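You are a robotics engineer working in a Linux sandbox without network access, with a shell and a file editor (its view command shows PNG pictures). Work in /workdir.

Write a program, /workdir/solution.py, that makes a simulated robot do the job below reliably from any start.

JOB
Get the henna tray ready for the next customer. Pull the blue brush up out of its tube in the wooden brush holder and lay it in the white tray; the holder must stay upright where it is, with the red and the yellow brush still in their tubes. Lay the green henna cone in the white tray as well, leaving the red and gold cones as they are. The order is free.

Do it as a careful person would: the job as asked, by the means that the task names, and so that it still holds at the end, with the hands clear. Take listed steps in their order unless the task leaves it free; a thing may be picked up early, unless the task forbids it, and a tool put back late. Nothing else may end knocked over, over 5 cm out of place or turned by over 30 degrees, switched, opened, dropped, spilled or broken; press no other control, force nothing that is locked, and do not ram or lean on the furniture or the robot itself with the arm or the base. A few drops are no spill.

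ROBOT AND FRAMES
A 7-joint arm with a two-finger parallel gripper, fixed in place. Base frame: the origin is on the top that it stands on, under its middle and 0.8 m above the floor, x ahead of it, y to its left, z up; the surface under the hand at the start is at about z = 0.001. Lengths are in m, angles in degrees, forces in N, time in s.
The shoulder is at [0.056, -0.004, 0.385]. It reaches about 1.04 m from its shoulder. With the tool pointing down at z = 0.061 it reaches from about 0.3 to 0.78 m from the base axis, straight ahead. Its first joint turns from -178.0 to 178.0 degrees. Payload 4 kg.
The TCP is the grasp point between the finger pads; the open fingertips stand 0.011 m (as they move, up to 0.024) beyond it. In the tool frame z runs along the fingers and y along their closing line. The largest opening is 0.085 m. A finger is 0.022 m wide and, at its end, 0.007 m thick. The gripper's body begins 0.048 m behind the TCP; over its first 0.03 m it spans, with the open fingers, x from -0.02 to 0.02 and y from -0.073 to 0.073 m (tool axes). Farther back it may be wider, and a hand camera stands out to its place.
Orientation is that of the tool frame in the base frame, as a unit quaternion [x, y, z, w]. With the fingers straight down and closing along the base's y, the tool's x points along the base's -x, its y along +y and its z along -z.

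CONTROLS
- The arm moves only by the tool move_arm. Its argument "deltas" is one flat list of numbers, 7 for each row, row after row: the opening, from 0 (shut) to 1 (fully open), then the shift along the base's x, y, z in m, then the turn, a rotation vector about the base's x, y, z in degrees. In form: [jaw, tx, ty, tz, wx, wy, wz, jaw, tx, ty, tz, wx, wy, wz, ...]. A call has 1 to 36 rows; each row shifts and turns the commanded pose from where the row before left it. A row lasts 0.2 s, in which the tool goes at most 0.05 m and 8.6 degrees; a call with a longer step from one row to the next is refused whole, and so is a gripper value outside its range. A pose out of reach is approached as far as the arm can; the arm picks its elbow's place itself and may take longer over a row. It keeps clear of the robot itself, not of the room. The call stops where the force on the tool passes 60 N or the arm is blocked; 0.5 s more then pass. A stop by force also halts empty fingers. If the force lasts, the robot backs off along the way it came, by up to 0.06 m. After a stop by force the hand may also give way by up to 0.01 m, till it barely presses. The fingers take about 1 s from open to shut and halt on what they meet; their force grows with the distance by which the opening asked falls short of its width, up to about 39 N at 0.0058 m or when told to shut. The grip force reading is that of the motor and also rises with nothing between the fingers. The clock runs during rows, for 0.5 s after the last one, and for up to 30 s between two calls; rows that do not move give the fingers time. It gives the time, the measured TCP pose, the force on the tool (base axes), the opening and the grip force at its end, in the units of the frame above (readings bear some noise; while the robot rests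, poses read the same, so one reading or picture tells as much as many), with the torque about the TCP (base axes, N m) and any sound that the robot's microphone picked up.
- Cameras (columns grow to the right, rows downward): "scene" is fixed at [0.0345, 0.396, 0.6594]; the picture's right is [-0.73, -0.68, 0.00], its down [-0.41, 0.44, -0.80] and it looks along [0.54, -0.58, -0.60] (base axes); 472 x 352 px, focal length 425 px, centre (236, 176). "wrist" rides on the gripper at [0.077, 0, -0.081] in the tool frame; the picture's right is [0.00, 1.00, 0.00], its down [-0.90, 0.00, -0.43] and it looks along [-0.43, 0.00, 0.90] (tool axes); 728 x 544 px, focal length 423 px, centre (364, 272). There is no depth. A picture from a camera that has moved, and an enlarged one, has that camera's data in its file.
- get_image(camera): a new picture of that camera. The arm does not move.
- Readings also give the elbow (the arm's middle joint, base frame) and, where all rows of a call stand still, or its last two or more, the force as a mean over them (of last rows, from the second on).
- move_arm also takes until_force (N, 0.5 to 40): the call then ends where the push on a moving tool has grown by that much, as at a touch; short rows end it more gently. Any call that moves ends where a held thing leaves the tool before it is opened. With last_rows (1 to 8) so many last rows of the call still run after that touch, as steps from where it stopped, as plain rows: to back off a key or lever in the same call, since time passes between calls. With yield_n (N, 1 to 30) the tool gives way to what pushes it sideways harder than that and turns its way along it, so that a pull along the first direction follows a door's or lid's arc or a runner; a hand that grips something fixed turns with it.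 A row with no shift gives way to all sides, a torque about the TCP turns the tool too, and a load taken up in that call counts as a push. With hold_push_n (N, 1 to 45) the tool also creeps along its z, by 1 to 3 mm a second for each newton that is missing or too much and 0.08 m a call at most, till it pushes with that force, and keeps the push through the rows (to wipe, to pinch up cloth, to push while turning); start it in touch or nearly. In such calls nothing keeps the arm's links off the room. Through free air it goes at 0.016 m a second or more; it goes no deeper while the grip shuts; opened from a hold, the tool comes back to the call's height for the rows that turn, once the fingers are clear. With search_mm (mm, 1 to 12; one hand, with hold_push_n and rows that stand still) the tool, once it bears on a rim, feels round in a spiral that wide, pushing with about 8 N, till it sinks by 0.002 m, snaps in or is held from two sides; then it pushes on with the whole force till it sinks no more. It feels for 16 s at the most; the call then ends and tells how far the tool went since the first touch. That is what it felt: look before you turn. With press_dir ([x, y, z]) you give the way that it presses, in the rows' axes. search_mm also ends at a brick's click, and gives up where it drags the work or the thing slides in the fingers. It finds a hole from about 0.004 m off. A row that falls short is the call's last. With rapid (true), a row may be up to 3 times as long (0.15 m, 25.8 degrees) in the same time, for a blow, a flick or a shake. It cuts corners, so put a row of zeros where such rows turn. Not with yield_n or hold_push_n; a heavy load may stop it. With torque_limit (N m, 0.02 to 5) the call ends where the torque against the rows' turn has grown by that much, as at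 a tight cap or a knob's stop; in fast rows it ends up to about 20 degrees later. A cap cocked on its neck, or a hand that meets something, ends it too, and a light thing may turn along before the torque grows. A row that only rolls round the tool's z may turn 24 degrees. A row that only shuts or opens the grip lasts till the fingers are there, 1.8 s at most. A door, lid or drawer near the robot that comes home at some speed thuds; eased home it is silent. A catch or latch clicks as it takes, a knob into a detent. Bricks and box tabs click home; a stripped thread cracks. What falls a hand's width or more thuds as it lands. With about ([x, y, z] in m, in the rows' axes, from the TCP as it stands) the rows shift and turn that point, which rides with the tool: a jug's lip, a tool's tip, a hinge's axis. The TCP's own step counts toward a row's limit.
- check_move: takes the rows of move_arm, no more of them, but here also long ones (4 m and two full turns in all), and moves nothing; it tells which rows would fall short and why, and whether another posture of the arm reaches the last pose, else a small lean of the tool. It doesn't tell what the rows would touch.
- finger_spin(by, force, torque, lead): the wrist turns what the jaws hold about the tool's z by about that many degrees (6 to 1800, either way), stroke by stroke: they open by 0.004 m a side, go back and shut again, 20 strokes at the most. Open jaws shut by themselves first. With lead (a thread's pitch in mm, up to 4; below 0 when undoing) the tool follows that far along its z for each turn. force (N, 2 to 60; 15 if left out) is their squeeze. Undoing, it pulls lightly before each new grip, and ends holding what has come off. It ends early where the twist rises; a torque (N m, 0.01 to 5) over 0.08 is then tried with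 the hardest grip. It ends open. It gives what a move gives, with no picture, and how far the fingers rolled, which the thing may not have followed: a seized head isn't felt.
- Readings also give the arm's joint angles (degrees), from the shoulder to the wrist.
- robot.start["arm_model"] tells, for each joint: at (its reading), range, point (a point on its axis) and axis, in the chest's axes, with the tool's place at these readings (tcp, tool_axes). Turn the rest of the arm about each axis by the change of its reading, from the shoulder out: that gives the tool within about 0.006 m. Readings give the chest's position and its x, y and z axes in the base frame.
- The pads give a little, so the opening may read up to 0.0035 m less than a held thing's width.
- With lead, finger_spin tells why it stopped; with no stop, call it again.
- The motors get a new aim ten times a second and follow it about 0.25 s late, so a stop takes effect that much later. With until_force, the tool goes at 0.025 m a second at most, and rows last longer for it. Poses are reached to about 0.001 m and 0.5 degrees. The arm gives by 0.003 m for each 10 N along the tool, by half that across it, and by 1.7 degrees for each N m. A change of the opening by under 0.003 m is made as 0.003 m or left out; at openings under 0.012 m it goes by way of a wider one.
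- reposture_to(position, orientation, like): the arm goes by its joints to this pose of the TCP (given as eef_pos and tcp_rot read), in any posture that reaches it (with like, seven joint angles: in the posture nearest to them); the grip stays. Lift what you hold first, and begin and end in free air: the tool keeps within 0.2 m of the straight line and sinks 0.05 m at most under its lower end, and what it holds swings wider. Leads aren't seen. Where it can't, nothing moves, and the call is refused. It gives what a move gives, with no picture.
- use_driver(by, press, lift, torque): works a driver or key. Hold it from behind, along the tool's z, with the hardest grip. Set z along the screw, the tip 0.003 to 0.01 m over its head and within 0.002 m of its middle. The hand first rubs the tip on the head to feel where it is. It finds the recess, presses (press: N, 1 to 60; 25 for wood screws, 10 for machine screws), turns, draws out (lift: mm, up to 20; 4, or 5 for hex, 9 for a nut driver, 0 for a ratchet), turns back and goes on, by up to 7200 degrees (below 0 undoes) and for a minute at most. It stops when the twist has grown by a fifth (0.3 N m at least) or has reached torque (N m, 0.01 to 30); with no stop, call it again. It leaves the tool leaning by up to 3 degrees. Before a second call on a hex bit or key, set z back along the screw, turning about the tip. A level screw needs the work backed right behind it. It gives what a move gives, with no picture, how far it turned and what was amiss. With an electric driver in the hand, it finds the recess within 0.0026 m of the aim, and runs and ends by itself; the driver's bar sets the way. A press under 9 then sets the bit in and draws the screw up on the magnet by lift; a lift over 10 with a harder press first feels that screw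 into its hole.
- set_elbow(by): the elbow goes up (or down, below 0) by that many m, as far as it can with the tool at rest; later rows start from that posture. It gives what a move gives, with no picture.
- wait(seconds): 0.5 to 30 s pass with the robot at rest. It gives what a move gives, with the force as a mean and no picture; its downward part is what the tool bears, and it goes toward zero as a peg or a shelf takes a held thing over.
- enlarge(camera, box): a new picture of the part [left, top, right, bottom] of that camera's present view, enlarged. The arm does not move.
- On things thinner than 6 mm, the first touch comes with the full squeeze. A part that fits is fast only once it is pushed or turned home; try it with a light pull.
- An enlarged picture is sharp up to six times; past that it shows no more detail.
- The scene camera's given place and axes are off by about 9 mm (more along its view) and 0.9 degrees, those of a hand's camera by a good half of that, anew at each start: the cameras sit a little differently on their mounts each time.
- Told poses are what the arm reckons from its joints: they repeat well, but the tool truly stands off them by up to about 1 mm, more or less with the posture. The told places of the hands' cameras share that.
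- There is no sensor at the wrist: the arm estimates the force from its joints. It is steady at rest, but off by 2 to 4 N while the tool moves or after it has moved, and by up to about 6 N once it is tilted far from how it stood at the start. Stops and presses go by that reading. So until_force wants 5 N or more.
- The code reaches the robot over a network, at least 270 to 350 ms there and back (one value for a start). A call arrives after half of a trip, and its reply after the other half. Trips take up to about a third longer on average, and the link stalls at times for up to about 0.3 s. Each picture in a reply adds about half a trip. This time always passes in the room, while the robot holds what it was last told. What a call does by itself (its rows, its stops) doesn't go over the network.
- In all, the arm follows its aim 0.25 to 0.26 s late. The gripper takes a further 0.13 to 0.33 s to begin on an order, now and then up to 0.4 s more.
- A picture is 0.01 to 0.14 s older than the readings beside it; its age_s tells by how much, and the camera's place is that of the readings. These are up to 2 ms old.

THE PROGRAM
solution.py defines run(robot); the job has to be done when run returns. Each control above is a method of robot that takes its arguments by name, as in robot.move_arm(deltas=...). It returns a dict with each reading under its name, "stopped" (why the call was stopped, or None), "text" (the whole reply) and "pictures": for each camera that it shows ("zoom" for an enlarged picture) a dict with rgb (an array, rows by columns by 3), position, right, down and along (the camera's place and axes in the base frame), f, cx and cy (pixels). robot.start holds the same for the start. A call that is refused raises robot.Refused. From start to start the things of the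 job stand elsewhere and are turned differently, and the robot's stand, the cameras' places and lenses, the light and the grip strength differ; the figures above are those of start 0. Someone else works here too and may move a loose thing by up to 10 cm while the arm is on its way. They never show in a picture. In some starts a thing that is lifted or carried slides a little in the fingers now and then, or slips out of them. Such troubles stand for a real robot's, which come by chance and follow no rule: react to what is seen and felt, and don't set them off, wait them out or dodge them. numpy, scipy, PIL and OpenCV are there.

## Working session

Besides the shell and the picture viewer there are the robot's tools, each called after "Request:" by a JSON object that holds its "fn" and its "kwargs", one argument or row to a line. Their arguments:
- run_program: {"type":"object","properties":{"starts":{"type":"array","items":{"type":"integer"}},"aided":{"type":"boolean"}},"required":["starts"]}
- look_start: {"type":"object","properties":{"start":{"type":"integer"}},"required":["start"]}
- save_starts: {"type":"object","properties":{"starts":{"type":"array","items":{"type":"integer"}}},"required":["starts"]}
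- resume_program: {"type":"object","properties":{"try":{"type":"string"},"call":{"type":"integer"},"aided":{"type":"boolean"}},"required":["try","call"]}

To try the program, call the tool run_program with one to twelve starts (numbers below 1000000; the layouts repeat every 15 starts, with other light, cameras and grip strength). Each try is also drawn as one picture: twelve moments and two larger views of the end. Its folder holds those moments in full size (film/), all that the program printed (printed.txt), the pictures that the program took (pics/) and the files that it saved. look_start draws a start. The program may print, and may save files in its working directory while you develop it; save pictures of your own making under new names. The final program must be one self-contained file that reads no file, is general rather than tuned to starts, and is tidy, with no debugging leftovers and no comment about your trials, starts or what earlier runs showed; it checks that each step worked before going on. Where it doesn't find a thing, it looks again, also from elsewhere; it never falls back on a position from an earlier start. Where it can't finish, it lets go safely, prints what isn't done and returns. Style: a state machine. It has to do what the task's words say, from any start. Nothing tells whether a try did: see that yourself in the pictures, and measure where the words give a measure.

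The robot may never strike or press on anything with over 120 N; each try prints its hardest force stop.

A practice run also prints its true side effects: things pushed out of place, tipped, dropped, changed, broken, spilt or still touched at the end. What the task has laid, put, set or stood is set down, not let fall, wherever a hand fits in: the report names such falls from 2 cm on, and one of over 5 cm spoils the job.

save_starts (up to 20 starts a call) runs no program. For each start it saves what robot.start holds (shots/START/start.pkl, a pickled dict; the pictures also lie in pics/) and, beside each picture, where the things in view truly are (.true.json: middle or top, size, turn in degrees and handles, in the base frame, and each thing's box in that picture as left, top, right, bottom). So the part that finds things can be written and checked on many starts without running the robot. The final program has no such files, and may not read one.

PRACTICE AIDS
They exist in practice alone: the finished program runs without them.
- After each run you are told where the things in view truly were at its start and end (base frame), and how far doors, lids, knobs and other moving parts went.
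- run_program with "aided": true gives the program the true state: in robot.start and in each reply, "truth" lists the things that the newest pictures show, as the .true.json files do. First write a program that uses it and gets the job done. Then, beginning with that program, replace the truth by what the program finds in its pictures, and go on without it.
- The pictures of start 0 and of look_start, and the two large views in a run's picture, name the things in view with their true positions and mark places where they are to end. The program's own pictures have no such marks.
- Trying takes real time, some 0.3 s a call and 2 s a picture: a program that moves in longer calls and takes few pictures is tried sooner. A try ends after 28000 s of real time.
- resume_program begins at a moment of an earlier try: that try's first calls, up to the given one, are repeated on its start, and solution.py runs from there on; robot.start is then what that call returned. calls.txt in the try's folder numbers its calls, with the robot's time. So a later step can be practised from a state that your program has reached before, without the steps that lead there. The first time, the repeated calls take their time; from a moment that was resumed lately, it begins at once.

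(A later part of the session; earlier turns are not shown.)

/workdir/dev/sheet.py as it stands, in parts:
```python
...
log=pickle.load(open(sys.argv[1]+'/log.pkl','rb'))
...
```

View /workdir/dev/sheet.png

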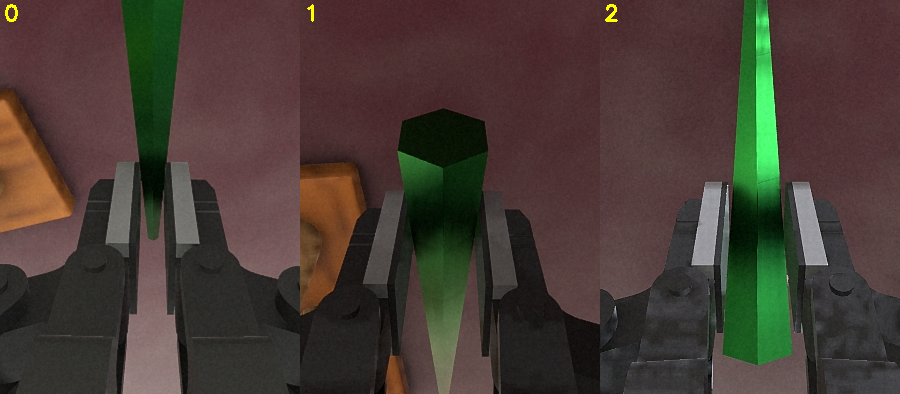

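```bash
cd /workdir; ls -la . dev; cat dev/p1_geom.py
```

```text
.:
total 60
drwxr-xr-x  7 agent agent  4096 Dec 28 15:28 .
drwxr-xr-x 22 root  root   4096 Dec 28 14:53 ..
drwxr-xr-x  2 agent agent  4096 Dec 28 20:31 dev
drwxr-xr-x  2 agent agent  4096 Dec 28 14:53 pics
drwxr-xr-x 21 agent agent  4096 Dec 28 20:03 runs
drwxr-xr-x 22 agent agent  4096 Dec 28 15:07 shots
-rw-r--r--  1 agent agent 29375 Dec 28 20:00 solution.py
drwxr-xr-x  3 agent agent  4096 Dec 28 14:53 start0

dev:
total 10996
drwxr-xr-x 2 agent agent    4096 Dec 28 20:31 .
drwxr-xr-x 7 agent agent    4096 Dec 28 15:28 ..
-rw-r--r-- 1 agent agent    1302 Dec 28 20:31 col.py
-rw-r--r-- 1 agent agent    4185 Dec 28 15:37 exp1.py
-rw-r--r-- 1 agent agent     854 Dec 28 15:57 exp2.py
-rw-r--r-- 1 agent agent    4029 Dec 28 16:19 exp3.py
-rw-r--r-- 1 agent agent    1506 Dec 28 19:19 exp4.py
-rw-r--r-- 1 agent agent    1916 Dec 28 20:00 exp5.py
-rw-r--r-- 1 agent agent  961609 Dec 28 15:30 g.png
-rw-r--r-- 1 agent agent     926 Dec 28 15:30 g.py
-rw-r--r-- 1 agent agent    2213 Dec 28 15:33 kin.py
-rw-r--r-- 1 agent agent 3057807 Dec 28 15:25 m_scene0.png
-rw-r--r-- 1 agent agent 1966191 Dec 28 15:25 m_scene1.png
-rw-r--r-- 1 agent agent 2828771 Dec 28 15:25 m_wrist0.png
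-rw-r--r-- 1 agent agent 1819688 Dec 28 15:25 m_wrist1.png
-rw-r--r-- 1 agent agent    1024 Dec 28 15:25 mont.py
-rw-r--r-- 1 agent agent   10672 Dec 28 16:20 p1_geom.py
-rw-r--r-- 1 agent agent   11005 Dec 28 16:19 p3_plan.py
-rw-r--r-- 1 agent agent  523241 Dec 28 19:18 sheet.png
-rw-r--r-- 1 agent agent     474 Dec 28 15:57 sheet.py
-rw-r--r-- 1 agent agent    1382 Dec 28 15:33 t1.py
-rw-r--r-- 1 agent agent    1394 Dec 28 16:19 t2.py
-rw-r--r-- 1 agent agent    1597 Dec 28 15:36 truthworld.py
import itertools

import cv2
import numpy as np
from scipy.optimize import least_squares
from scipy.spatial import cKDTree
from scipy.spatial.transform import Rotation

UP = np.array([0.0, 0.0, 1.0])

# Sizes of the things, in m.
TRAY_OUTER = np.array([0.170, 0.100])
TRAY_INNER = np.array([0.161, 0.091])
TRAY_FLOOR, TRAY_RIM = 0.006, 0.030
TUBE_TOP = 0.075

FULL_OPENING = 0.085
PAD_DEPTH = 0.011      # how far beyond the TCP a rod's axis is taken
TIP_GAP = 0.002        # left between the fingertips and the ground
RELEASE_GAP = 0.014    # how much the fingers open to let go


# ---------------------------------------------------------------- geometry

def unit(v):
    v = np.asarray(v, float)
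    return v / np.maximum(np.linalg.norm(v, axis=-1, keepdims=True), 1e-12)


def turn(axis, degrees):
    """Rotation matrices about an axis (or one axis each) by the given angles."""
    return Rotation.from_rotvec(np.asarray(axis) * np.radians(degrees)[..., None]).as_matrix()


def apply(rot, v):
    return (rot @ np.asarray(v)[..., None])[..., 0]


def combos(*axes):
    """Every combination of the given values, as one array for each axis."""
    return [g.ravel() for g in np.meshgrid(*[np.asarray(a, float) for a in axes], indexing="ij")]


def thin_out(points, cell):
    """One point for each occupied cell of a grid."""
    if len(points) == 0:
        return points
    return points[np.unique(np.round(points / cell).astype(int), axis=0, return_index=True)[1]]


class Kind:
    """A rod-like thing: its colour, length and radius at the head and at the tail."""

    def __init__(self, name, colour, length, radii, holds, opening):
        self.name, self.colour, self.length, self.radii = name, colour, length, radii
        self.holds = holds        # where it may be held when it lies, from the head, best first
        self.opening = opening    # how far the fingers are open to take it

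    def radius(self, s):
        return np.interp(s, (0.0, self.length), self.radii)


BRUSH = Kind("blue brush", "blue", 0.170, (0.006, 0.006), (0.075, 0.06, 0.09, 0.045, 0.105, 0.03), 0.032)
CONE = Kind("green cone", "green", 0.140, (0.0112, 0.0015), (0.042, 0.034, 0.05, 0.026, 0.06), 0.046)


class Rod:
    """A thing of some Kind, with the middle of its head and its direction to the tail."""

    def __init__(self, kind, head, way):
        self.kind, self.head, self.way = kind, np.asarray(head, float), unit(way)

    def at(self, s):
        return self.head + np.asarray(s)[..., None] * self.way

    def beads(self, count=18):
        """Points along the axis and the radius at each."""
        s = np.linspace(0.0, self.kind.length, count)
        return self.at(s), self.kind.radius(s)

    def skin(self):
        """Points on the surface."""
        points, radii = self.beads(30)
        side = unit(np.cross(self.way, np.eye(3)[np.argmin(np.abs(self.way))]))
        ring = apply(turn(self.way, np.arange(0, 360, 60)), side)
        return (points[:, None] + radii[:, None, None] * ring).reshape(-1, 3)

    def middle(self):
        return self.at(self.kind.length / 2)

    def stands(self):
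        return abs(self.way[2]) > 0.8

    def seen_from(self, pos, rot):
        return Rod(self.kind, (self.head - pos) @ rot, self.way @ rot)

    def carried_to(self, pos, rot):
        return Rod(self.kind, pos + rot @ self.head, rot @ self.way)


class Tray:
    def __init__(self, x, y, yaw):
        self.pose = np.array([x, y, yaw], float)
        self.centre = np.array([x, y, 0.0])
        self.rot = turn(UP, yaw)

    def to_base(self, points):
        return points @ self.rot.T + self.centre

    def room(self, points):
        """How far inside the walls the points are (below zero: outside)."""
        return (TRAY_INNER - np.abs(((points - self.centre) @ self.rot)[..., :2])).min(-1)

    def outline(self, half, z, step):
        """Points round a rectangle of the tray, short of its corners, and their outward normals."""
        points, normals = [], []
        for i, sign in itertools.product((0, 1), (-1, 1)):
            reach = half[1 - i] - step / 2
            side = np.full((int(2 * reach / step) + 1, 3), float(z))
            side[:, i], side[:, 1 - i] = sign * half[i], np.linspace(-reach, reach, len(side))
            points.append(side)
            normals.append(np.tile(sign * np.eye(3)[i], (len(side), 1)))
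        return self.to_base(np.vstack(points)), np.vstack(normals) @ self.rot.T

    def walls(self):
        return np.vstack([self.outline(half, z, 0.008)[0]
                          for half in (TRAY_INNER, TRAY_OUTER) for z in (TRAY_RIM, TRAY_RIM / 2)])


# ---------------------------------------------------------------- the arm and the hand

class Arm:
    """Kinematics from the robot's own model, for many postures at once; angles in degrees."""

    def __init__(self, start):
        model = start["arm_model"]
        chest, origin = np.array(start["chest axes"]).T, np.array(start["chest position"])
        self.at = np.array(model["at"])
        # Within these bounds the elbow stays up and the wrist does not fold over.
        self.low = np.maximum(np.array(model["range"])[:, 0], (-120, -35, -90, 0, -115, 5, -180))
        self.high = np.minimum(np.array(model["range"])[:, 1], (120, 180, 90, 180, 115, 180, 180))
        self.points = np.array(model["point"]) @ chest.T + origin
        self.axes = unit(np.array(model["axis"]) @ chest.T)
        self.tcp = np.array(start["eef_pos"])
        self.rot = Rotation.from_quat(start["tcp_rot"]).as_matrix()
        self.shoulder = np.array([*self.points[0, :2], self.points[1, 2]])
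        self.hand_length = np.linalg.norm(self.tcp - self.points[5])

    def forward(self, q):
        """Tool positions and orientations, and each joint's point and axis."""
        rot, shift = np.tile(np.eye(3), (len(q), 1, 1)), np.zeros((len(q), 3))
        points, axes = [], []
        for i in range(7):
            points.append(rot @ self.points[i] + shift)
            axes.append(rot @ self.axes[i])
            rot = rot @ turn(self.axes[i], q[:, i] - self.at[i])
            shift = points[-1] - rot @ self.points[i]
        return rot @ self.tcp + shift, rot @ self.rot, np.stack(points, 1), np.stack(axes, 1)

    def follow(self, pos, rot, q, steps=16):
        """Postures near q for the poses, and their margin to the joints' ends (-1: not reached)."""
        middle, half = (self.low + self.high) / 2, (self.high - self.low) / 2
        for left in range(steps, -1, -1):
            tcp, tool, points, axes = self.forward(q)
            twist = Rotation.from_matrix(rot @ tool.transpose(0, 2, 1)).as_rotvec()
            error = np.hstack([pos - tcp, 0.3 * twist])
            if left == 0:
                break
            jac = np.concatenate([np.cross(axes, tcp[:, None] - points), 0.3 * axes], 2)
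            used = (q - middle) / half
            ease = -(0.3 * used ** 5 + np.array([0, 0, 0.1, 0, 0.02, 0, 0]) * used) * (left > 6)
            gram = jac.transpose(0, 2, 1) @ jac + 1e-3 * np.eye(6)
            wanted = error - apply(jac.transpose(0, 2, 1), ease)
            step = apply(jac, np.linalg.solve(gram, wanted[..., None])[..., 0]) + ease
            step /= np.maximum(1.0, np.abs(step).max(1, keepdims=True) / 0.4)
            q = np.clip(q + np.degrees(step), self.low, self.high)
        margin = np.minimum(q - self.low, self.high - q).min(1)
        good = (np.linalg.norm(error, axis=1) < 0.002) & (points[:, 3, 2] > 0.4)
        return q, np.where(good, margin, -1.0)

    def solve(self, pos, rot):
        """The elbow-up posture with the widest margin for each pose."""
        wrist = self.wrist(pos, rot)
        seeds = np.tile([0.0, 35.0, 0.0, 90.0, 0.0, 50.0, 0.0], (3, len(pos), 1))
        seeds[..., 0] = np.degrees(np.arctan2(wrist[:, 1], wrist[:, 0]))
        seeds[1, :, 6], seeds[2, :, 6] = -120.0, 120.0
        q, margin = self.follow(np.tile(pos, (3, 1)), np.tile(rot, (3, 1, 1)), seeds.reshape(-1, 7), 36)
        q, margin = q.reshape(seeds.shape), margin.reshape(3, -1)
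        best, each = margin.argmax(0), np.arange(len(pos))
        return q[best, each], margin[best, each]

    def wrist(self, pos, rot):
        """The wrist's place from the shoulder."""
        return pos - self.hand_length * rot[:, :, 2] - self.shoulder

    def stretch(self, pos, rot):
        """Zero where the wrist is comfortably within reach, one at the ends of its range."""
        distance = np.linalg.norm(self.wrist(pos, rot), axis=1)
        return np.maximum(0.0, np.maximum((distance - 0.66) / 0.062, (0.34 - distance) / 0.07))


def fingertip(opening):
    """How far the fingertips stand beyond the TCP."""
    return 0.024 - 0.0572 + np.sqrt(0.0572 ** 2 - (opening / 2 - 0.006) ** 2)


def hand_boxes(opening):
    """The hand as boxes in the tool frame (box, low or high corner, axis); the pads come first."""
    h, tip = opening / 2, fingertip(opening)
    finger = [((-0.011, h, tip - 0.020), (0.011, h + 0.008, tip)),
              ((-0.0135, h, tip - 0.040), (0.0135, h + 0.016, tip - 0.020)),
              ((-0.020, h, tip - 0.062), (0.020, h + 0.033, tip - 0.040))]
    boxes = []
    for low, high in finger:
        boxes += [(low, high), ((low[0], -high[1], low[2]), (high[0], -low[1], high[2]))]
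    width = min(h + 0.040, 0.073)
    boxes += [((-0.020, -width, -0.050), (0.020, width, tip - 0.062)),
              ((-0.020, -0.073, -0.100), (0.020, 0.073, -0.050)),
              ((-0.040, -0.042, -0.140), (0.040, 0.042, -0.080)),
              ((-0.057, -0.020, -0.125), (0.100, 0.020, -0.077)),
              ((0.030, -0.048, -0.175), (0.083, 0.048, -0.125)),
              ((-0.050, -0.050, -0.360), (0.050, 0.050, -0.140))]
    return np.sort(np.array(boxes), axis=1)


def box_corners(boxes):
    picks = np.array(list(itertools.product((0, 1), repeat=3)))
    return boxes[:, picks, np.arange(3)]


def lowest(rot, boxes):
    """Height of the boxes' lowest corner over the TCP, for each orientation."""
    return (rot[:, 2] @ box_corners(boxes).reshape(-1, 3).T).min(1)


def hand_clearance(pos, rot, boxes, cloud):
    """Least distance between the hand and a cloud of points, for each pose (0.05 at the most)."""
    result = np.full(len(pos), 0.05)
    centres, halves = boxes.mean(1), (boxes[:, 1] - boxes[:, 0]) / 2
    for i in range(len(pos)):
        local = (cloud - pos[i]) @ rot[i]
        local = local[(np.abs(local[:, :2]).max(1) < 0.15) & (local[:, 2] < 0.08)]
        if len(local):
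            outside = np.maximum(np.abs(local[:, None] - centres) - halves, 0.0)
            result[i] = min(0.05, np.sqrt((outside ** 2).sum(2).min()))
    return result
```

```bash
cd /workdir; cat dev/p3_plan.py
```

```text
# ---------------------------------------------------------------- planning

class Plan:
    """A tool pose to work at, the place to come from and the shift to leave by."""

    def __init__(self, pos, rot, entry, leave, posture, cost):
        self.pos, self.rot, self.entry, self.leave = pos, rot, entry, leave
        self.posture, self.cost = posture, cost    # the posture is the one at the entry


def shortfall(value, wanted):
    """Zero from the wanted value on, growing to one at zero."""
    return np.maximum(0.0, 1.0 - value / wanted) ** 2


def best_plan(arm, pos, rot, entry, leave, cost, crowding, posture=None):
    """The cheapest candidate that the arm reaches (from `posture`, if given), or None.

    crowding(indices) gives an added cost for each, infinite where the hand does not fit.
    """
    stretch = np.max([arm.stretch(p, rot) for p in (pos, entry, pos + leave)], 0)
    cost = np.where(stretch < 1, cost + stretch ** 2, np.inf)
    order = np.argsort(cost)[:min(np.isfinite(cost).sum(), 6000)]
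    best = None
    for first in range(0, len(order), 150):
        picks = order[first:first + 150]
        bound = best.cost if best else np.inf
        if bound < cost[picks[0]] + first / 3000:
            break
        total = cost[picks] + crowding(picks)
        picks, total = picks[total < bound], total[total < bound]
        if len(picks) == 0:
            continue
        if posture is None:
            q, margin = arm.solve(pos[picks], rot[picks])
        else:
            q, margin = arm.follow(pos[picks], rot[picks], np.tile(posture, (len(picks), 1)))
        q_entry, at_entry = arm.follow(entry[picks], rot[picks], q)
        _, at_leave = arm.follow(pos[picks] + leave[picks], rot[picks], q)
        margin = np.min([margin, at_entry, at_leave], 0)
        total = np.where(margin > 4, total + 2 * shortfall(margin, 25.0), np.inf)
        if posture is not None:
            total += np.abs(q_entry - posture).max(1) / 30
        k = total.argmin()
        if total[k] < bound:
            i = picks[k]
            best = Plan(pos[i], rot[i], entry[i], leave[i], q_entry[k], total[k])
    return best


def grasp_frames(rod, outward, slant, side):
    """Tool orientations that close across the rod, coming from `outward`, at `slant` to its way."""
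    cos, sin = np.cos(np.radians(slant))[:, None], np.sin(np.radians(slant))[:, None]
    z = cos * rod.way - sin * outward
    x = side[:, None] * (sin * rod.way + cos * outward)
    return np.stack([x, np.cross(z, x), z], 2)


def plan_grasp(arm, rod, cloud, ground, posture=None):
    """How to take a rod that stands in its tube, or lies on ground of the given height."""
    kind = rod.kind
    pads = hand_boxes(2 * kind.radii[0])[:2]
    if rod.stands():
        # Held aslant near its top, it can be laid flat with the hand above the tray's walls.
        s, around, slant, side = combos((0.045, 0.035, 0.025), np.arange(0, 360, 7.5),
                                        np.arange(20, 61, 5), (1, -1))
        outward = apply(turn(rod.way, around), unit(np.cross(rod.way, (0.0, 1.0, 0.0))))
        rot = grasp_frames(rod, outward, slant, side)
        pos = rod.at(s) - PAD_DEPTH * rot[:, :, 2]
        cost = ((0.045 - s) / 0.015) ** 2 + ((60 - slant) / 28) ** 2 + (side < 0) * shortfall(slant - 20, 35)
        entry = pos - 0.07 * rot[:, :, 2]
        rise = TUBE_TOP + 0.025 - rod.at(kind.length)[2]
        leave = np.tile(rise * unit(UP - rod.way), (len(pos), 1))
        wanted_gap = 0.015
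    else:
        hold, roll, slant, side = combos(range(len(kind.holds)), np.arange(-40, 41, 10),
                                         np.arange(50, 131, 10), (1, -1))
        s = np.array(kind.holds)[hold.astype(int)]
        outward = apply(turn(rod.way, roll), unit(UP - rod.way * rod.way[2]))
        rot = grasp_frames(rod, outward, slant, side)
        pos = rod.at(s) - PAD_DEPTH * rot[:, :, 2]
        lack = np.maximum(0.0, ground + TIP_GAP - pos[:, 2] - lowest(rot, pads))
        pos = pos + outward * (lack / outward[:, 2])[:, None]
        tips = (outward[:, None] @ rot @ box_corners(pads)[0].T)[:, 0].min(1)
        overlap = ((rod.at(s) - pos) * outward).sum(1) - tips
        cost = 0.25 * hold + (roll / 12) ** 2 + ((slant - 90) / 25) ** 2
        cost[overlap < 0.001] = np.inf
        entry = pos + 0.09 * outward
        leave = np.tile(0.06 * UP, (len(pos), 1))
        wanted_gap = 0.018
    boxes = hand_boxes(kind.opening)
    cost[pos[:, 2] + lowest(rot, boxes[6:]) < ground + 0.012] = np.inf
    cloud = cloud[np.linalg.norm(cloud - rod.middle(), axis=1) < 0.4]
    own = rod.skin()

    def crowding(picks):
        back = (entry - pos)[picks]
        gap = np.min([hand_clearance(pos[picks] + shift, rot[picks], boxes, cloud)
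                      for shift in (0.0, back / 3, back * 2 / 3, leave[picks] / 4)], 0)
        free = hand_clearance(pos[picks], rot[picks], boxes[6:], own) > 0.004
        return np.where((gap > 0.002) & free, 5 * shortfall(gap, wanted_gap), np.inf)

    return best_plan(arm, pos, rot, entry, leave, cost, crowding, posture)


def pinch(held):
    """Where along a held rod the pads have it."""
    return (PAD_DEPTH * UP - held.head) @ held.way


def plan_laying(arm, held, width, tray, cloud, spare, posture=None):
    """How to lay the held rod (given in the tool frame) on a free part of the tray's floor.

    Its lower end lands first and it then tips flat between the pads as the hand goes on down.
    With `spare` it keeps to one side, so that room is left for the next thing.
    """
    kind = held.kind
    radii = np.array(kind.radii)
    s = pinch(held)
    above = unit(np.cross(held.way, (0.0, 1.0, 0.0)))
    above *= -np.sign(above[2])
    in_hand = np.stack([held.way, np.cross(above, held.way), above], 1)
    taper = np.degrees((radii[0] - radii[1]) / kind.length)
    # Only a long lever tips it with next to no force.
    dips = [d for d in (0, 5, 10, 16, 22, 28, 34, 40, -5, -10, -16, -22, -28)
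            if abs(d) <= 10 or (kind.length - s if d > 0 else s) > 0.07]

    yaw, roll, dip = combos(np.arange(0, 360, 15), np.arange(-24, 25, 8), dips)
    heading = turn(UP, yaw + tray.pose[2])
    lying = heading @ turn((1, 0, 0), roll)
    rot = lying @ turn((0, 1, 0), dip + taper) @ in_hand.T
    grip = rot @ held.at(s)
    boxes = hand_boxes(width + RELEASE_GAP)
    height = TRAY_FLOOR - np.minimum(lowest(rot, boxes[:2]) - TIP_GAP, grip[:, 2] - kind.radius(s))
    fall = height + grip[:, 2] - kind.radius(s) - TRAY_FLOOR
    body = height + lowest(rot, boxes[6:]) - TRAY_RIM
    easy_dip = 12 if kind.length - s > 0.11 else 0
    turn_cost = (fall / 0.016) ** 2 + (roll / 18) ** 2 + ((dip - easy_dip) / 22) ** 2 + 3 * shortfall(body, 0.025)
    turn_cost[(fall > 0.03) | (body < -0.01)] = np.inf

    u, v, k = combos(np.arange(-0.135, 0.136, 0.015), np.arange(-0.06, 0.061, 0.012),
                     np.flatnonzero(np.isfinite(turn_cost) & (turn_cost < turn_cost.min() + 5)))
    k = k.astype(int)
    middle = tray.to_base(np.stack([u, v, 0 * u], 1))
    ends = middle[:, None] + np.array([[-0.5], [0.5]]) * kind.length * heading[k, None, :, 0]
    wall_gap = (tray.room(ends) - radii).min(1)
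    middle, k, v, wall_gap = (a[wall_gap > 0.008] for a in (middle, k, v, wall_gap))
    way = heading[k, :, 0]
    gap = np.full(len(k), 0.05)
    inside = thin_out(cloud[tray.room(cloud) > 0.003] * (1, 1, 0), 0.004)
    if len(inside) and len(k):
        beads = middle[:, None] + np.linspace(-0.5, 0.5, 12)[:, None] * kind.length * way[:, None]
        gap = cKDTree(inside).query(beads, distance_upper_bound=0.06)[0].min(1) - radii[0]
    cost = turn_cost[k] + 5 * shortfall(wall_gap, 0.032) + 5 * shortfall(gap, 0.04)
    if spare:
        cost += 0.8 * np.abs(np.sin(np.radians(yaw[k]))) + 1.5 * shortfall(np.abs(v), 0.048)
    cost[gap < 0.006] = np.inf
    pos = middle + (s - kind.length / 2) * way - grip[k]
    pos[:, 2] = height[k]
    lowest_end = (rot[:, 2] @ held.at((0.0, kind.length)).T).min(1)
    entry = pos.copy()
    entry[:, 2] = np.maximum(height + 0.08, TRAY_RIM + 0.04 - lowest_end)[k]
    leave, rot = 0.07 * lying[k, :, 2], rot[k]
    cloud = cloud[np.linalg.norm(cloud - tray.centre, axis=1) < 0.5]

    def crowding(picks):
        gap = np.min([hand_clearance(pos[picks] + shift, rot[picks], boxes, cloud)
                      for shift in (0.0, 0.02 * UP, leave[picks] / 5)], 0)
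        return np.where(gap > 0.004, 4 * shortfall(gap, 0.02), np.inf)

    return best_plan(arm, pos, rot, entry, leave, cost, crowding, posture)


def lowering_path(held, plan):
    """TCP points down to a laying pose, such that the end that lands first need not slide."""
    rod = held.carried_to(plan.pos, plan.rot)
    s = pinch(held)
    end = rod.kind.length if rod.way[2] < 0 else 0.0
    lever = rod.at(end) - rod.at(s)
    rises = np.linspace(plan.entry[2] - plan.pos[2], 0.0, 12)
    drop = np.minimum(rod.at(s)[2] + rises - TRAY_FLOOR - rod.kind.radius(end), -lever[2])
    span = np.sqrt(np.maximum(lever @ lever - drop ** 2, 0.0))
    return plan.pos + rises[:, None] * UP + (span[-1] - span)[:, None] * unit(lever * (1, 1, 0))


def plan_route(arm, start, goal, opening, held, cloud):
    """Postures that lead by the joints to the goal with the hand and its load clear of things."""
    boxes = hand_boxes(opening)
    load = held.beads()[0] if held else np.zeros((1, 3))
    tree = cKDTree(cloud)

    def clearance(route):
        legs = [np.linspace(a, b, int(np.abs(b - a).max() / 2) + 2) for a, b in zip(route, route[1:])]
        pos, rot, _, _ = arm.forward(np.vstack(legs))
        beads = pos[:, None] + np.einsum("nij,bj->nbi", rot, load)
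        over_table = np.minimum(pos[:, 2] + lowest(rot, boxes), beads[..., 2].min(1)) - 0.015
        gap = np.min([hand_clearance(pos, rot, boxes, cloud), over_table, tree.query(beads)[0].min(1) - 0.008], 0)
        # Near either end it may be as tight as that end is.
        reach = np.linalg.norm(pos - pos[[0, -1], None], axis=2)
        wanted = np.minimum(0.04, (gap[[0, -1], None] - 0.004 + 0.25 * reach).min(0))
        return (gap - wanted).min()

    ends = np.array([start, goal])
    pos, rot, _, _ = arm.forward(ends)
    rises = np.array([0.06, 0.12, 0.2])
    raised = [[q] + list(arm.follow(p + rises[:, None] * UP, np.tile(r, (3, 1, 1)), np.tile(q, (3, 1)))[0])
              for q, p, r in zip(ends, pos, rot)]
    routes = []
    for i, j in sorted(itertools.product(range(4), repeat=2), key=lambda ij: sum(ij) + max(ij)):
        routes.append([start] + raised[0][i:i + 1] * (i > 0) + raised[1][j:j + 1] * (j > 0) + [goal])
    high = np.array([(start[0] + goal[0]) / 2, 15.0, 0.0, 85.0, 0.0, 65.0, (start[6] + goal[6]) / 2])
    routes += [[start, raised[0][i], high, raised[1][i], goal] for i in (1, 2, 3)]
    slack = []
    for route in routes:
        slack.append(clearance(route))
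        if slack[-1] >= 0:
            break
    return routes[np.argmax(slack)][1:] if max(slack) > -0.025 else None
```

```bash
cd /workdir; cat dev/exp1.py dev/exp3.py dev/truthworld.py
```

```text
import pickle
np.set_printoptions(precision=4,suppress=True,linewidth=160)
class M:
    def __init__(s,robot):
        s.robot=robot; s.r=robot.start; s.arm=Arm(robot.start); s.jaw=1.0; s.log=[]
    @property
    def pos(s): return np.array(s.r['eef_pos'])
    @property
    def rot(s): return Rotation.from_quat(s.r['tcp_rot']).as_matrix()
    def rep(s,tag):
        r=s.r; print(tag,'t',r['time'],r['eef_pos'],'F',r['contact_force'],'w',r['gripper_width'],r['gripper_force'],r['joint angles'],r['stopped'],{k:v for k,v in r.items() if k not in ('stopped','text','time','eef_pos','tcp_rot','contact_force','ft_torque','gripper_width','gripper_force','joint angles','elbow','chest position','chest axes','truth','pictures')})
    def glide(s,pos,rot=None,step=0.02,**kw):
        d=pos-s.pos; w=np.zeros(3) if rot is None else Rotation.from_matrix(rot@s.rot.T).as_rotvec(degrees=True)
        n=int(min(36,max(np.linalg.norm(d)/step,np.linalg.norm(w)/5)+1))
        s.r=s.robot.move_arm(deltas=[float(v) for v in [s.jaw,*(d/n),*(w/n)]*n],**kw); s.rep('glide')
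    def grip(s,w):
        s.jaw=w/0.085; s.r=s.robot.move_arm(deltas=[s.jaw,0,0,0,0,0,0]*2); s.rep('grip')
    def swing(s,q):
        p,R,_,_=s.arm.forward(q[None])
        try:
            s.r=s.robot.reposture_to(position=p[0].tolist(),orientation=Rotation.from_matrix(R[0]).as_quat().tolist(),like=q.tolist()); s.rep(f'swing {q.round()}')
        except s.robot.Refused as e:
            print('refused',e); s.swing((q+np.array(s.r['joint angles']))/2); s.swing(q)
    def look(s,tag,cam='wrist'):
        r=s.robot.get_image(camera=cam); s.log.append(dict(tag=tag,cam=cam,pic=r['pictures'][cam],pos=s.pos,rot=s.rot,w=s.r['gripper_width'],truth=r['truth']))
        return r['truth']
def view_pose(az,r,z,yaw,tilt=25):
    A=turn(UP,az); R=turn(UP,az+yaw)@turn((0,1,0),180-tilt)@turn(UP,180.)
    cam=np.array([0.06,0,0])+A@np.array([r,0,z])
    return cam-R@np.array([0.077,0,-0.081]),R
def run(robot):
    m=M(robot); arm=m.arm
    try:
        m.glide(m.pos+UP*max(0,0.36-m.pos[2]),step=0.04)
        for az,r,z,yaw in ((35,.5,.52,35),(5,.52,.54,0),(-22,.6,.5,-45)):
            p,R=view_pose(az,r,z,yaw); q,mg=arm.solve(p[None],R[None]); print(mg); m.swing(q[0]); tr=m.look('survey')
        W=truth_world(tr); cloud=W['cloud']; rods={'brush':W['brush'],'cone':W['cone']}
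        for name in ('cone','brush'):
            rod=rods[name]; cl=np.vstack([cloud,rods['brush' if name=='cone' else 'cone'].skin()])
            g=plan_grasps(arm,rod,cl,0.0)[0]
            m.grip(0.085)
            q,_=arm.follow((g.entry+UP*max(0.05,0.27-g.entry[2]))[None],g.rot[None],g.posture[None]); m.swing(q[0]); m.look(name+' over')
            m.glide(g.entry,g.rot); tr=m.look(name+' entry')
            W2=truth_world(tr); print('moved',W2[name].head-rod.head,W2['tray'].pose-W['tray'].pose)
            m.grip(rod.kind.opening)
            m.glide(g.pos,g.rot,until_force=8); m.look(name+' at')
            m.grip(0); tr=m.look(name+' shut'); held=rod.seen_from(m.pos,m.rot)
            m.glide(m.pos+g.leave,step=0.01); tr=m.look(name+' up'); print([t for t in tr if t['name'] in ('blue dye brush','brush stand','henna cone')]); m.look(name+' up','scene')
            l=plan_layings(arm,held,m.r['gripper_width'],W['tray'],cl,name=='cone')[0]
            m.glide(m.pos+UP*(0.14 if name=='cone' else 0.1),step=0.03)
            q,_=arm.follow((l.entry+UP*0.1)[None],l.rot[None],l.posture[None]); m.swing(q[0]); m.look(name+' carried')
            m.glide(l.entry,l.rot); m.look(name+' lay entry')
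            m.glide(l.pos,l.rot,until_force=6); tr=m.look(name+' lay'); print(l.pos,[t for t in tr if t['name'] in ('blue dye brush','henna cone')]); m.look(name+' lay','scene')
            m.grip(m.r['gripper_width']+0.016)
            m.glide(m.pos+l.leave); tr=m.look(name+' left'); print([t for t in tr if t['name'] in ('blue dye brush','henna cone')])
            rods[name]=held.carried_to(l.pos,l.rot)
            m.glide(m.pos+UP*0.15,step=0.04)
        p,R=view_pose(-15,.6,.5,0); q,mg=arm.solve(p[None],R[None]); m.grip(0.085); m.swing(q[0]); m.look('end')
    finally:
        pickle.dump(m.log,open('log.pkl','wb'))

def base_cloud():
    a,z=combos(np.radians(np.arange(0,360,8)),np.arange(0,0.5,0.02)); r=np.where(z<0.11,0.16,0.07)
    return np.stack([0.03+r*np.cos(a),r*np.sin(a),z],1)
def run(robot):
    m=M(robot); arm=m.arm
    p0=robot.start['pictures']['wrist']; Rc=m.rot.T@np.stack([p0['right'],p0['down'],p0['along']],1); tc=m.rot.T@(p0['position']-m.pos)
    def view(cam,target,yaw):
        cam=np.array(cam); al=unit(np.array([*target,0])-cam); ri=unit(np.cross(al,turn(UP,yaw)[:,0]))
        R=np.stack([ri,np.cross(al,ri),al],1)@turn((1,0,0),-8.)@Rc.T
        q,mg=arm.solve((cam-R@tc)[None],R[None]); assert mg[0]>0; return q[0]
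    def travel(q,held,cl):
        route=plan_route(arm,np.array(m.r['joint angles']),q,m.r['gripper_width'],held,np.vstack([cl,base_cloud()])); print('route',len(route))
        for x in route:
            m.swing(x)
            if m.r['stopped']: return False
        return True
    last={}
    def look(tag):
        tr=m.look(tag); seen=set()
        for t in tr:
            k=t['name']+('top' if 'top' in t else '')
            if k in seen: continue
            seen.add(k); v=np.array([*t.get('centre',t.get('top')),t['yaw']/500,t.get('tilt',0)/500])
            if k in last and np.abs(v-last[k]).max()>0.004: print('   CHANGED',tag,k,last[k][:3],'->',v[:3],t['yaw'],t.get('tilt'))
            last[k]=v
        return tr
    allt={}
    def world(tr):
        for n in {t['name'] for t in tr}: allt[n]=[t for t in tr if t['name']==n]
        return truth_world(sum(allt.values(),[]))
    try:
        W=world(robot.start['truth']); m.log.append(dict(tag='start',cam='scene',pic=robot.start['pictures']['scene'],pos=m.pos,rot=m.rot,w=0.085,truth=robot.start['truth']))
        m.glide(m.pos+UP*max(0,0.36-m.pos[2]),step=0.04)
        V=[view(*v) for v in (((0.33,0.2,0.6),(0.45,0.12),70.),((0.42,-0.08,0.62),(0.55,0.0),25.),((0.62,-0.2,0.58),(0.62,-0.08),-35.))]
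        for q in V: m.swing(q); W=world(look('survey'))
        cloud=W['cloud']; rods={'brush':W['brush'],'cone':W['cone']}
        for name in ('cone','brush'):
            for k in range(3):
                rod=W[name]; cl=np.vstack([W['cloud'],(W['brush'] if name=='cone' else rods['cone']).skin()])
                g=plan_grasp(arm,rod,cl,0.0); print('grasp',g.cost,rod.seen_from(g.pos,g.rot).way)
                m.grip(0.085)
                q,_=arm.follow((g.entry-0.08*g.rot[:,2])[None],g.rot[None],g.posture[None]); travel(q[0],None,np.vstack([cl,rod.skin()])); W=world(look(name+' over'))
                if np.linalg.norm(W[name].head-rod.head)>0.004: continue
                m.glide(g.entry,g.rot); W=world(look(name+' entry'))
                if np.linalg.norm(W[name].head-rod.head)>0.004: continue
                break
            m.grip(rod.kind.opening)
            m.glide(g.pos,g.rot,until_force=8)
            m.grip(0); held=rod.seen_from(m.pos,m.rot)
            m.glide(m.pos+g.leave,step=0.01); W=world(look(name+' up'))
            if m.r['stopped'] or m.r['gripper_width']<0.005: print(m.r['text']); m.look('lost','scene'); return
            for k in range(2):
                tray=W['tray']; cl=np.vstack([W['cloud'],(W['brush'] if name=='cone' else rods['cone']).skin()])
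                l=plan_laying(arm,held,m.r['gripper_width'],tray,cl,name=='cone'); print('lay',l.cost)
                if not travel(l.posture,held,cl): print(m.r['text']); look('lost'); m.look('lost','scene'); return
                W=world(look(name+' lay entry'))
                if np.abs(W['tray'].pose-tray.pose).max()<0.004: break
            path=np.vstack([m.pos,lowering_path(held,l)[1:]])
            m.r=robot.move_arm(deltas=[float(x) for d in np.diff(path,axis=0) for x in (0,*d,0,0,0)],until_force=10); m.rep('lower'); look(name+' lay')
            m.grip(m.r['gripper_width']+RELEASE_GAP)
            m.glide(m.pos+l.leave); W=world(look(name+' left'))
            rods[name]=W['cone']
        m.grip(0.085); travel(V[2],None,cl); look('end')
    finally:
        pickle.dump(m.log,open('log.pkl','wb'))


def truth_world(things):
    W={'cloud':[], 'cones':[]}
    T={}
    for t in things:
        if t['name']=='henna cone': W['cones'].append(t)
        else: T.setdefault(t['name'],t)
    tt=T['henna cone tray']; c=tt.get('top',tt.get('centre')); W['tray']=Tray(c[0],c[1],tt['yaw'])
    st=T['brush stand']; sR=turn(UP,st['yaw']); sc=np.array(st['centre'])*[1,1,0]
    def brush(t):
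        c=np.array(t['centre']); d=-(sR[:,1]*np.sin(np.radians(7))+UP*np.cos(np.radians(7)))
        return Rod(BRUSH,c-0.085*d,d)
    W['brush']=brush(T['blue dye brush'])
    cl=[brush(T[n]).skin() for n in ('red dye brush','yellow dye brush')]
    x,y=combos(np.arange(-.1,.101,.01),np.arange(-.035,.036,.01)); cl.append(np.stack([x,y,0*x+0.012],1)@sR.T+sc)
    k,a,z=combos((-.065,0,.065),np.radians(np.arange(0,360,40)),np.arange(.015,.076,.01)); cl.append(np.stack([k+.014*np.cos(a),.014*np.sin(a),z],1)@sR.T+sc)
    def cone(t):
        d=-turn(UP,t['yaw'])[:,1]; c=np.array(t['centre']); z0=t['foot_top_z'][0]
        h=c-0.07*d; h[2]=z0+0.0104; return Rod(CONE,h,d-UP*0.0645)
    cones=[cone(t) for t in W['cones']]
    W['cone']=cones[0]
    if len(cones)<3:
        cones+= [Rod(CONE,W['tray'].to_base(np.array([u,0.07,0.016])),-W['tray'].rot[:,1]) for u in (-0.104,-0.135)]
    cl+=[c.skin() for c in cones[1:]]
    if 'price stand' in T:
        t=T['price stand']; x,z=combos(np.arange(-.07,.071,.01),np.arange(0,.101,.01)); cl.append(np.stack([x,0*x,z],1)@turn(UP,t['yaw']).T+np.array(t['centre'])*[1,1,0])
    cl.append(W['tray'].walls())
    W['cloud']=thin_out(np.vstack(cl),0.005)
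    return W
```

```bash
cd /workdir; cat dev/sheet.py dev/col.py; nproc; free -g; ls runs; python -c "
import pickle,json
L=pickle.load(open('runs/003_start9/log.pkl','rb'))
print([(i,e['tag'],e['cam']) for i,e in enumerate(L)])
for t in L[1]['truth']: print(t)
print({k:(v if k!='rgb' else v.shape) for k,v in L[1]['pic'].items()})
L=pickle.load(open('runs/006_start0/log.pkl','rb'))
print([(i,e['tag'],e['cam']) for i,e in enumerate(L)])
"
```

```text
import pickle,sys,numpy as np,cv2
log=pickle.load(open(sys.argv[1]+'/log.pkl','rb'))
pat=sys.argv[2:] 
ims=[]
for e in log:
    if pat and not any(p in e['tag'] for p in pat): continue
    im=cv2.resize(e['pic']['rgb'][:,:,::-1],(400,300),interpolation=cv2.INTER_AREA)
    cv2.putText(im,e['tag'],(4,16),0,0.55,(0,255,255),2); ims.append(im)
while len(ims)%4: ims.append(0*ims[0])
cv2.imwrite('dev/sheet.png',np.vstack([np.hstack(ims[i:i+4]) for i in range(0,len(ims),4)]))
import pickle,glob,numpy as np,cv2
exec(open('dev/p1_geom.py').read()); exec(open('dev/truthworld.py').read())
def proj(p,X):
    d=X-p['position']; z=d@p['along']; return np.stack([p['cx']+p['f']*(d@p['right'])/z,p['cy']+p['f']*(d@p['down'])/z],-1)
tiles=[]
for f in sorted(glob.glob('runs/006*/log.pkl'))+['runs/003_start9/log.pkl']:
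    log=pickle.load(open(f,'rb')); S=[e for e in log if e['tag']=='survey']
    if len(S)<3: continue
    e=S[1] if '003' not in f else S[2]; im=e['pic']['rgb']
    tiles.append([cv2.resize(x['pic']['rgb'][:,:,::-1],(400,300),interpolation=cv2.INTER_AREA) for x in S])
    T={t['name']:t for x in S for t in x['truth']}
    def col(X,ee=e):
        uv=proj(ee['pic'],np.array(X,float)).round().astype(int); 
        if not(3<uv[0]<724 and 3<uv[1]<540): return None
        return np.median(ee['pic']['rgb'][uv[1]-2:uv[1]+3,uv[0]-2:uv[0]+3].reshape(-1,3),0).astype(int).tolist()
    tr=T['henna cone tray']; c=tr.get('top',tr.get('centre'))
    ps=np.array(T['price stand']['centre'])
    print(f.split('/')[1][4:],'tray',col([c[0],c[1],0.006],S[2]),'table',col(ps*[1,1,0]+[0.02,0.15,0],S[2]),'card',col(ps+[0.03,-0.03,0.03],S[2]),col(ps+[0.03,-0.03,0.03],S[1]))
cv2.imwrite('dev/sheet.png',np.vstack([np.hstack([tiles[i][k] for i in (0,3,4,7)]) for k in range(3)]))
2
               total        used        free      shared  buff/cache   available
Mem:               3           0           3           0           0           3
Swap:              0           0           0
002_start9
003_start9
004_start9
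005_start9
006_start0
006_start1
006_start10
006_start11
006_start12
006_start2
006_start3
006_start4
006_start5
006_start6
006_start7
006_start8
007_start2
008_start11
008_start2
[(0, 'survey', 'wrist'), (1, 'survey', 'wrist'), (2, 'survey', 'wrist'), (3, 'cone over', 'wrist'), (4, 'cone entry', 'wrist'), (5, 'cone at', 'wrist'), (6, 'cone shut', 'wrist'), (7, 'cone up', 'wrist'), (8, 'cone up', 'scene'), (9, 'cone carried', 'wrist'), (10, 'cone lay entry', 'wrist'), (11, 'cone lay', 'wrist'), (12, 'cone lay', 'scene'), (13, 'cone left', 'wrist'), (14, 'brush over', 'wrist'), (15, 'brush entry', 'wrist'), (16, 'brush at', 'wrist'), (17, 'brush shut', 'wrist'), (18, 'brush up', 'wrist'), (19, 'brush up', 'scene'), (20, 'brush carried', 'wrist'), (21, 'brush lay entry', 'wrist'), (22, 'brush lay', 'wrist'), (23, 'brush lay', 'scene'), (24, 'brush left', 'wrist'), (25, 'end', 'wrist')]
{'name': 'blue dye brush', 'centre': [0.363, 0.137, 0.097], 'size': [0.012, 0.012, 0.17], 'yaw': -45.0, 'tilt': 7, 'foot_top_z': [0.012, 0.182]}
{'name': 'henna cone tray', 'top': [0.701, -0.235, 0.006], 'size': [0.322, 0.182], 'yaw': 102.0}
{'name': 'henna cone', 'centre': [0.528, 0.14, 0.01], 'size': [0.024, 0.14, 0.021], 'yaw': -132.0, 'tilt': 0, 'foot_top_z': [0.0, 0.02]}
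{'name': 'red dye brush', 'centre': [0.317, 0.183, 0.097], 'size': [0.012, 0.012, 0.17], 'yaw': -45.0, 'tilt': 7, 'foot_top_z': [0.012, 0.182]}
{'name': 'yellow dye brush', 'centre': [0.409, 0.091, 0.097], 'size': [0.012, 0.012, 0.17], 'yaw': -45.0, 'tilt': 7, 'foot_top_z': [0.012, 0.182]}
{'name': 'brush stand', 'centre': [0.358, 0.132, 0.037], 'size': [0.2, 0.07, 0.075], 'yaw': -45.0, 'tilt': 0, 'foot_top_z': [0.0, 0.075]}
{'position': array([0.5779, 0.0456, 0.5408]), 'right': array([ 0.085 , -0.9963,  0.0035]), 'down': array([-0.9963, -0.0849,  0.0106]), 'along': array([-0.0102, -0.0044, -0.9999]), 'f': 423.4, 'cx': 364.0, 'cy': 272.0, 'age_s': 0.044, 'rgb': (544, 728, 3)}
[(0, 'start', 'scene'), (1, 'survey', 'wrist'), (2, 'survey', 'wrist'), (3, 'survey', 'wrist'), (4, 'cone over', 'wrist'), (5, 'cone entry', 'wrist'), (6, 'cone up', 'wrist'), (7, 'cone lay entry', 'wrist'), (8, 'cone lay', 'wrist'), (9, 'cone left', 'wrist'), (10, 'brush over', 'wrist'), (11, 'brush entry', 'wrist'), (12, 'brush up', 'wrist'), (13, 'brush lay entry', 'wrist'), (14, 'brush lay', 'wrist'), (15, 'brush left', 'wrist'), (16, 'end', 'wrist')]
```

```bash
cd /workdir; cat > dev/col.py <<'EOF'
import pickle,glob,numpy as np,cv2
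tiles=[]
for f in sorted(glob.glob('runs/006*/log.pkl')):
    log=pickle.load(open(f,'rb')); S=[e for e in log if e['tag']=='survey']
    if len(S)<3: continue
    tiles.append([cv2.resize(x['pic']['rgb'][:,:,::-1],(480,360),interpolation=cv2.INTER_AREA) for x in S])
    print(f)
cv2.imwrite('dev/sheet.png',np.vstack([np.hstack(tiles[i]) for i in (0,3,4,7)]))
EOF
python dev/col.py
```

```text
runs/006_start0/log.pkl
runs/006_start1/log.pkl
runs/006_start10/log.pkl
runs/006_start11/log.pkl
runs/006_start12/log.pkl
runs/006_start2/log.pkl
runs/006_start3/log.pkl
runs/006_start5/log.pkl
runs/006_start7/log.pkl
```

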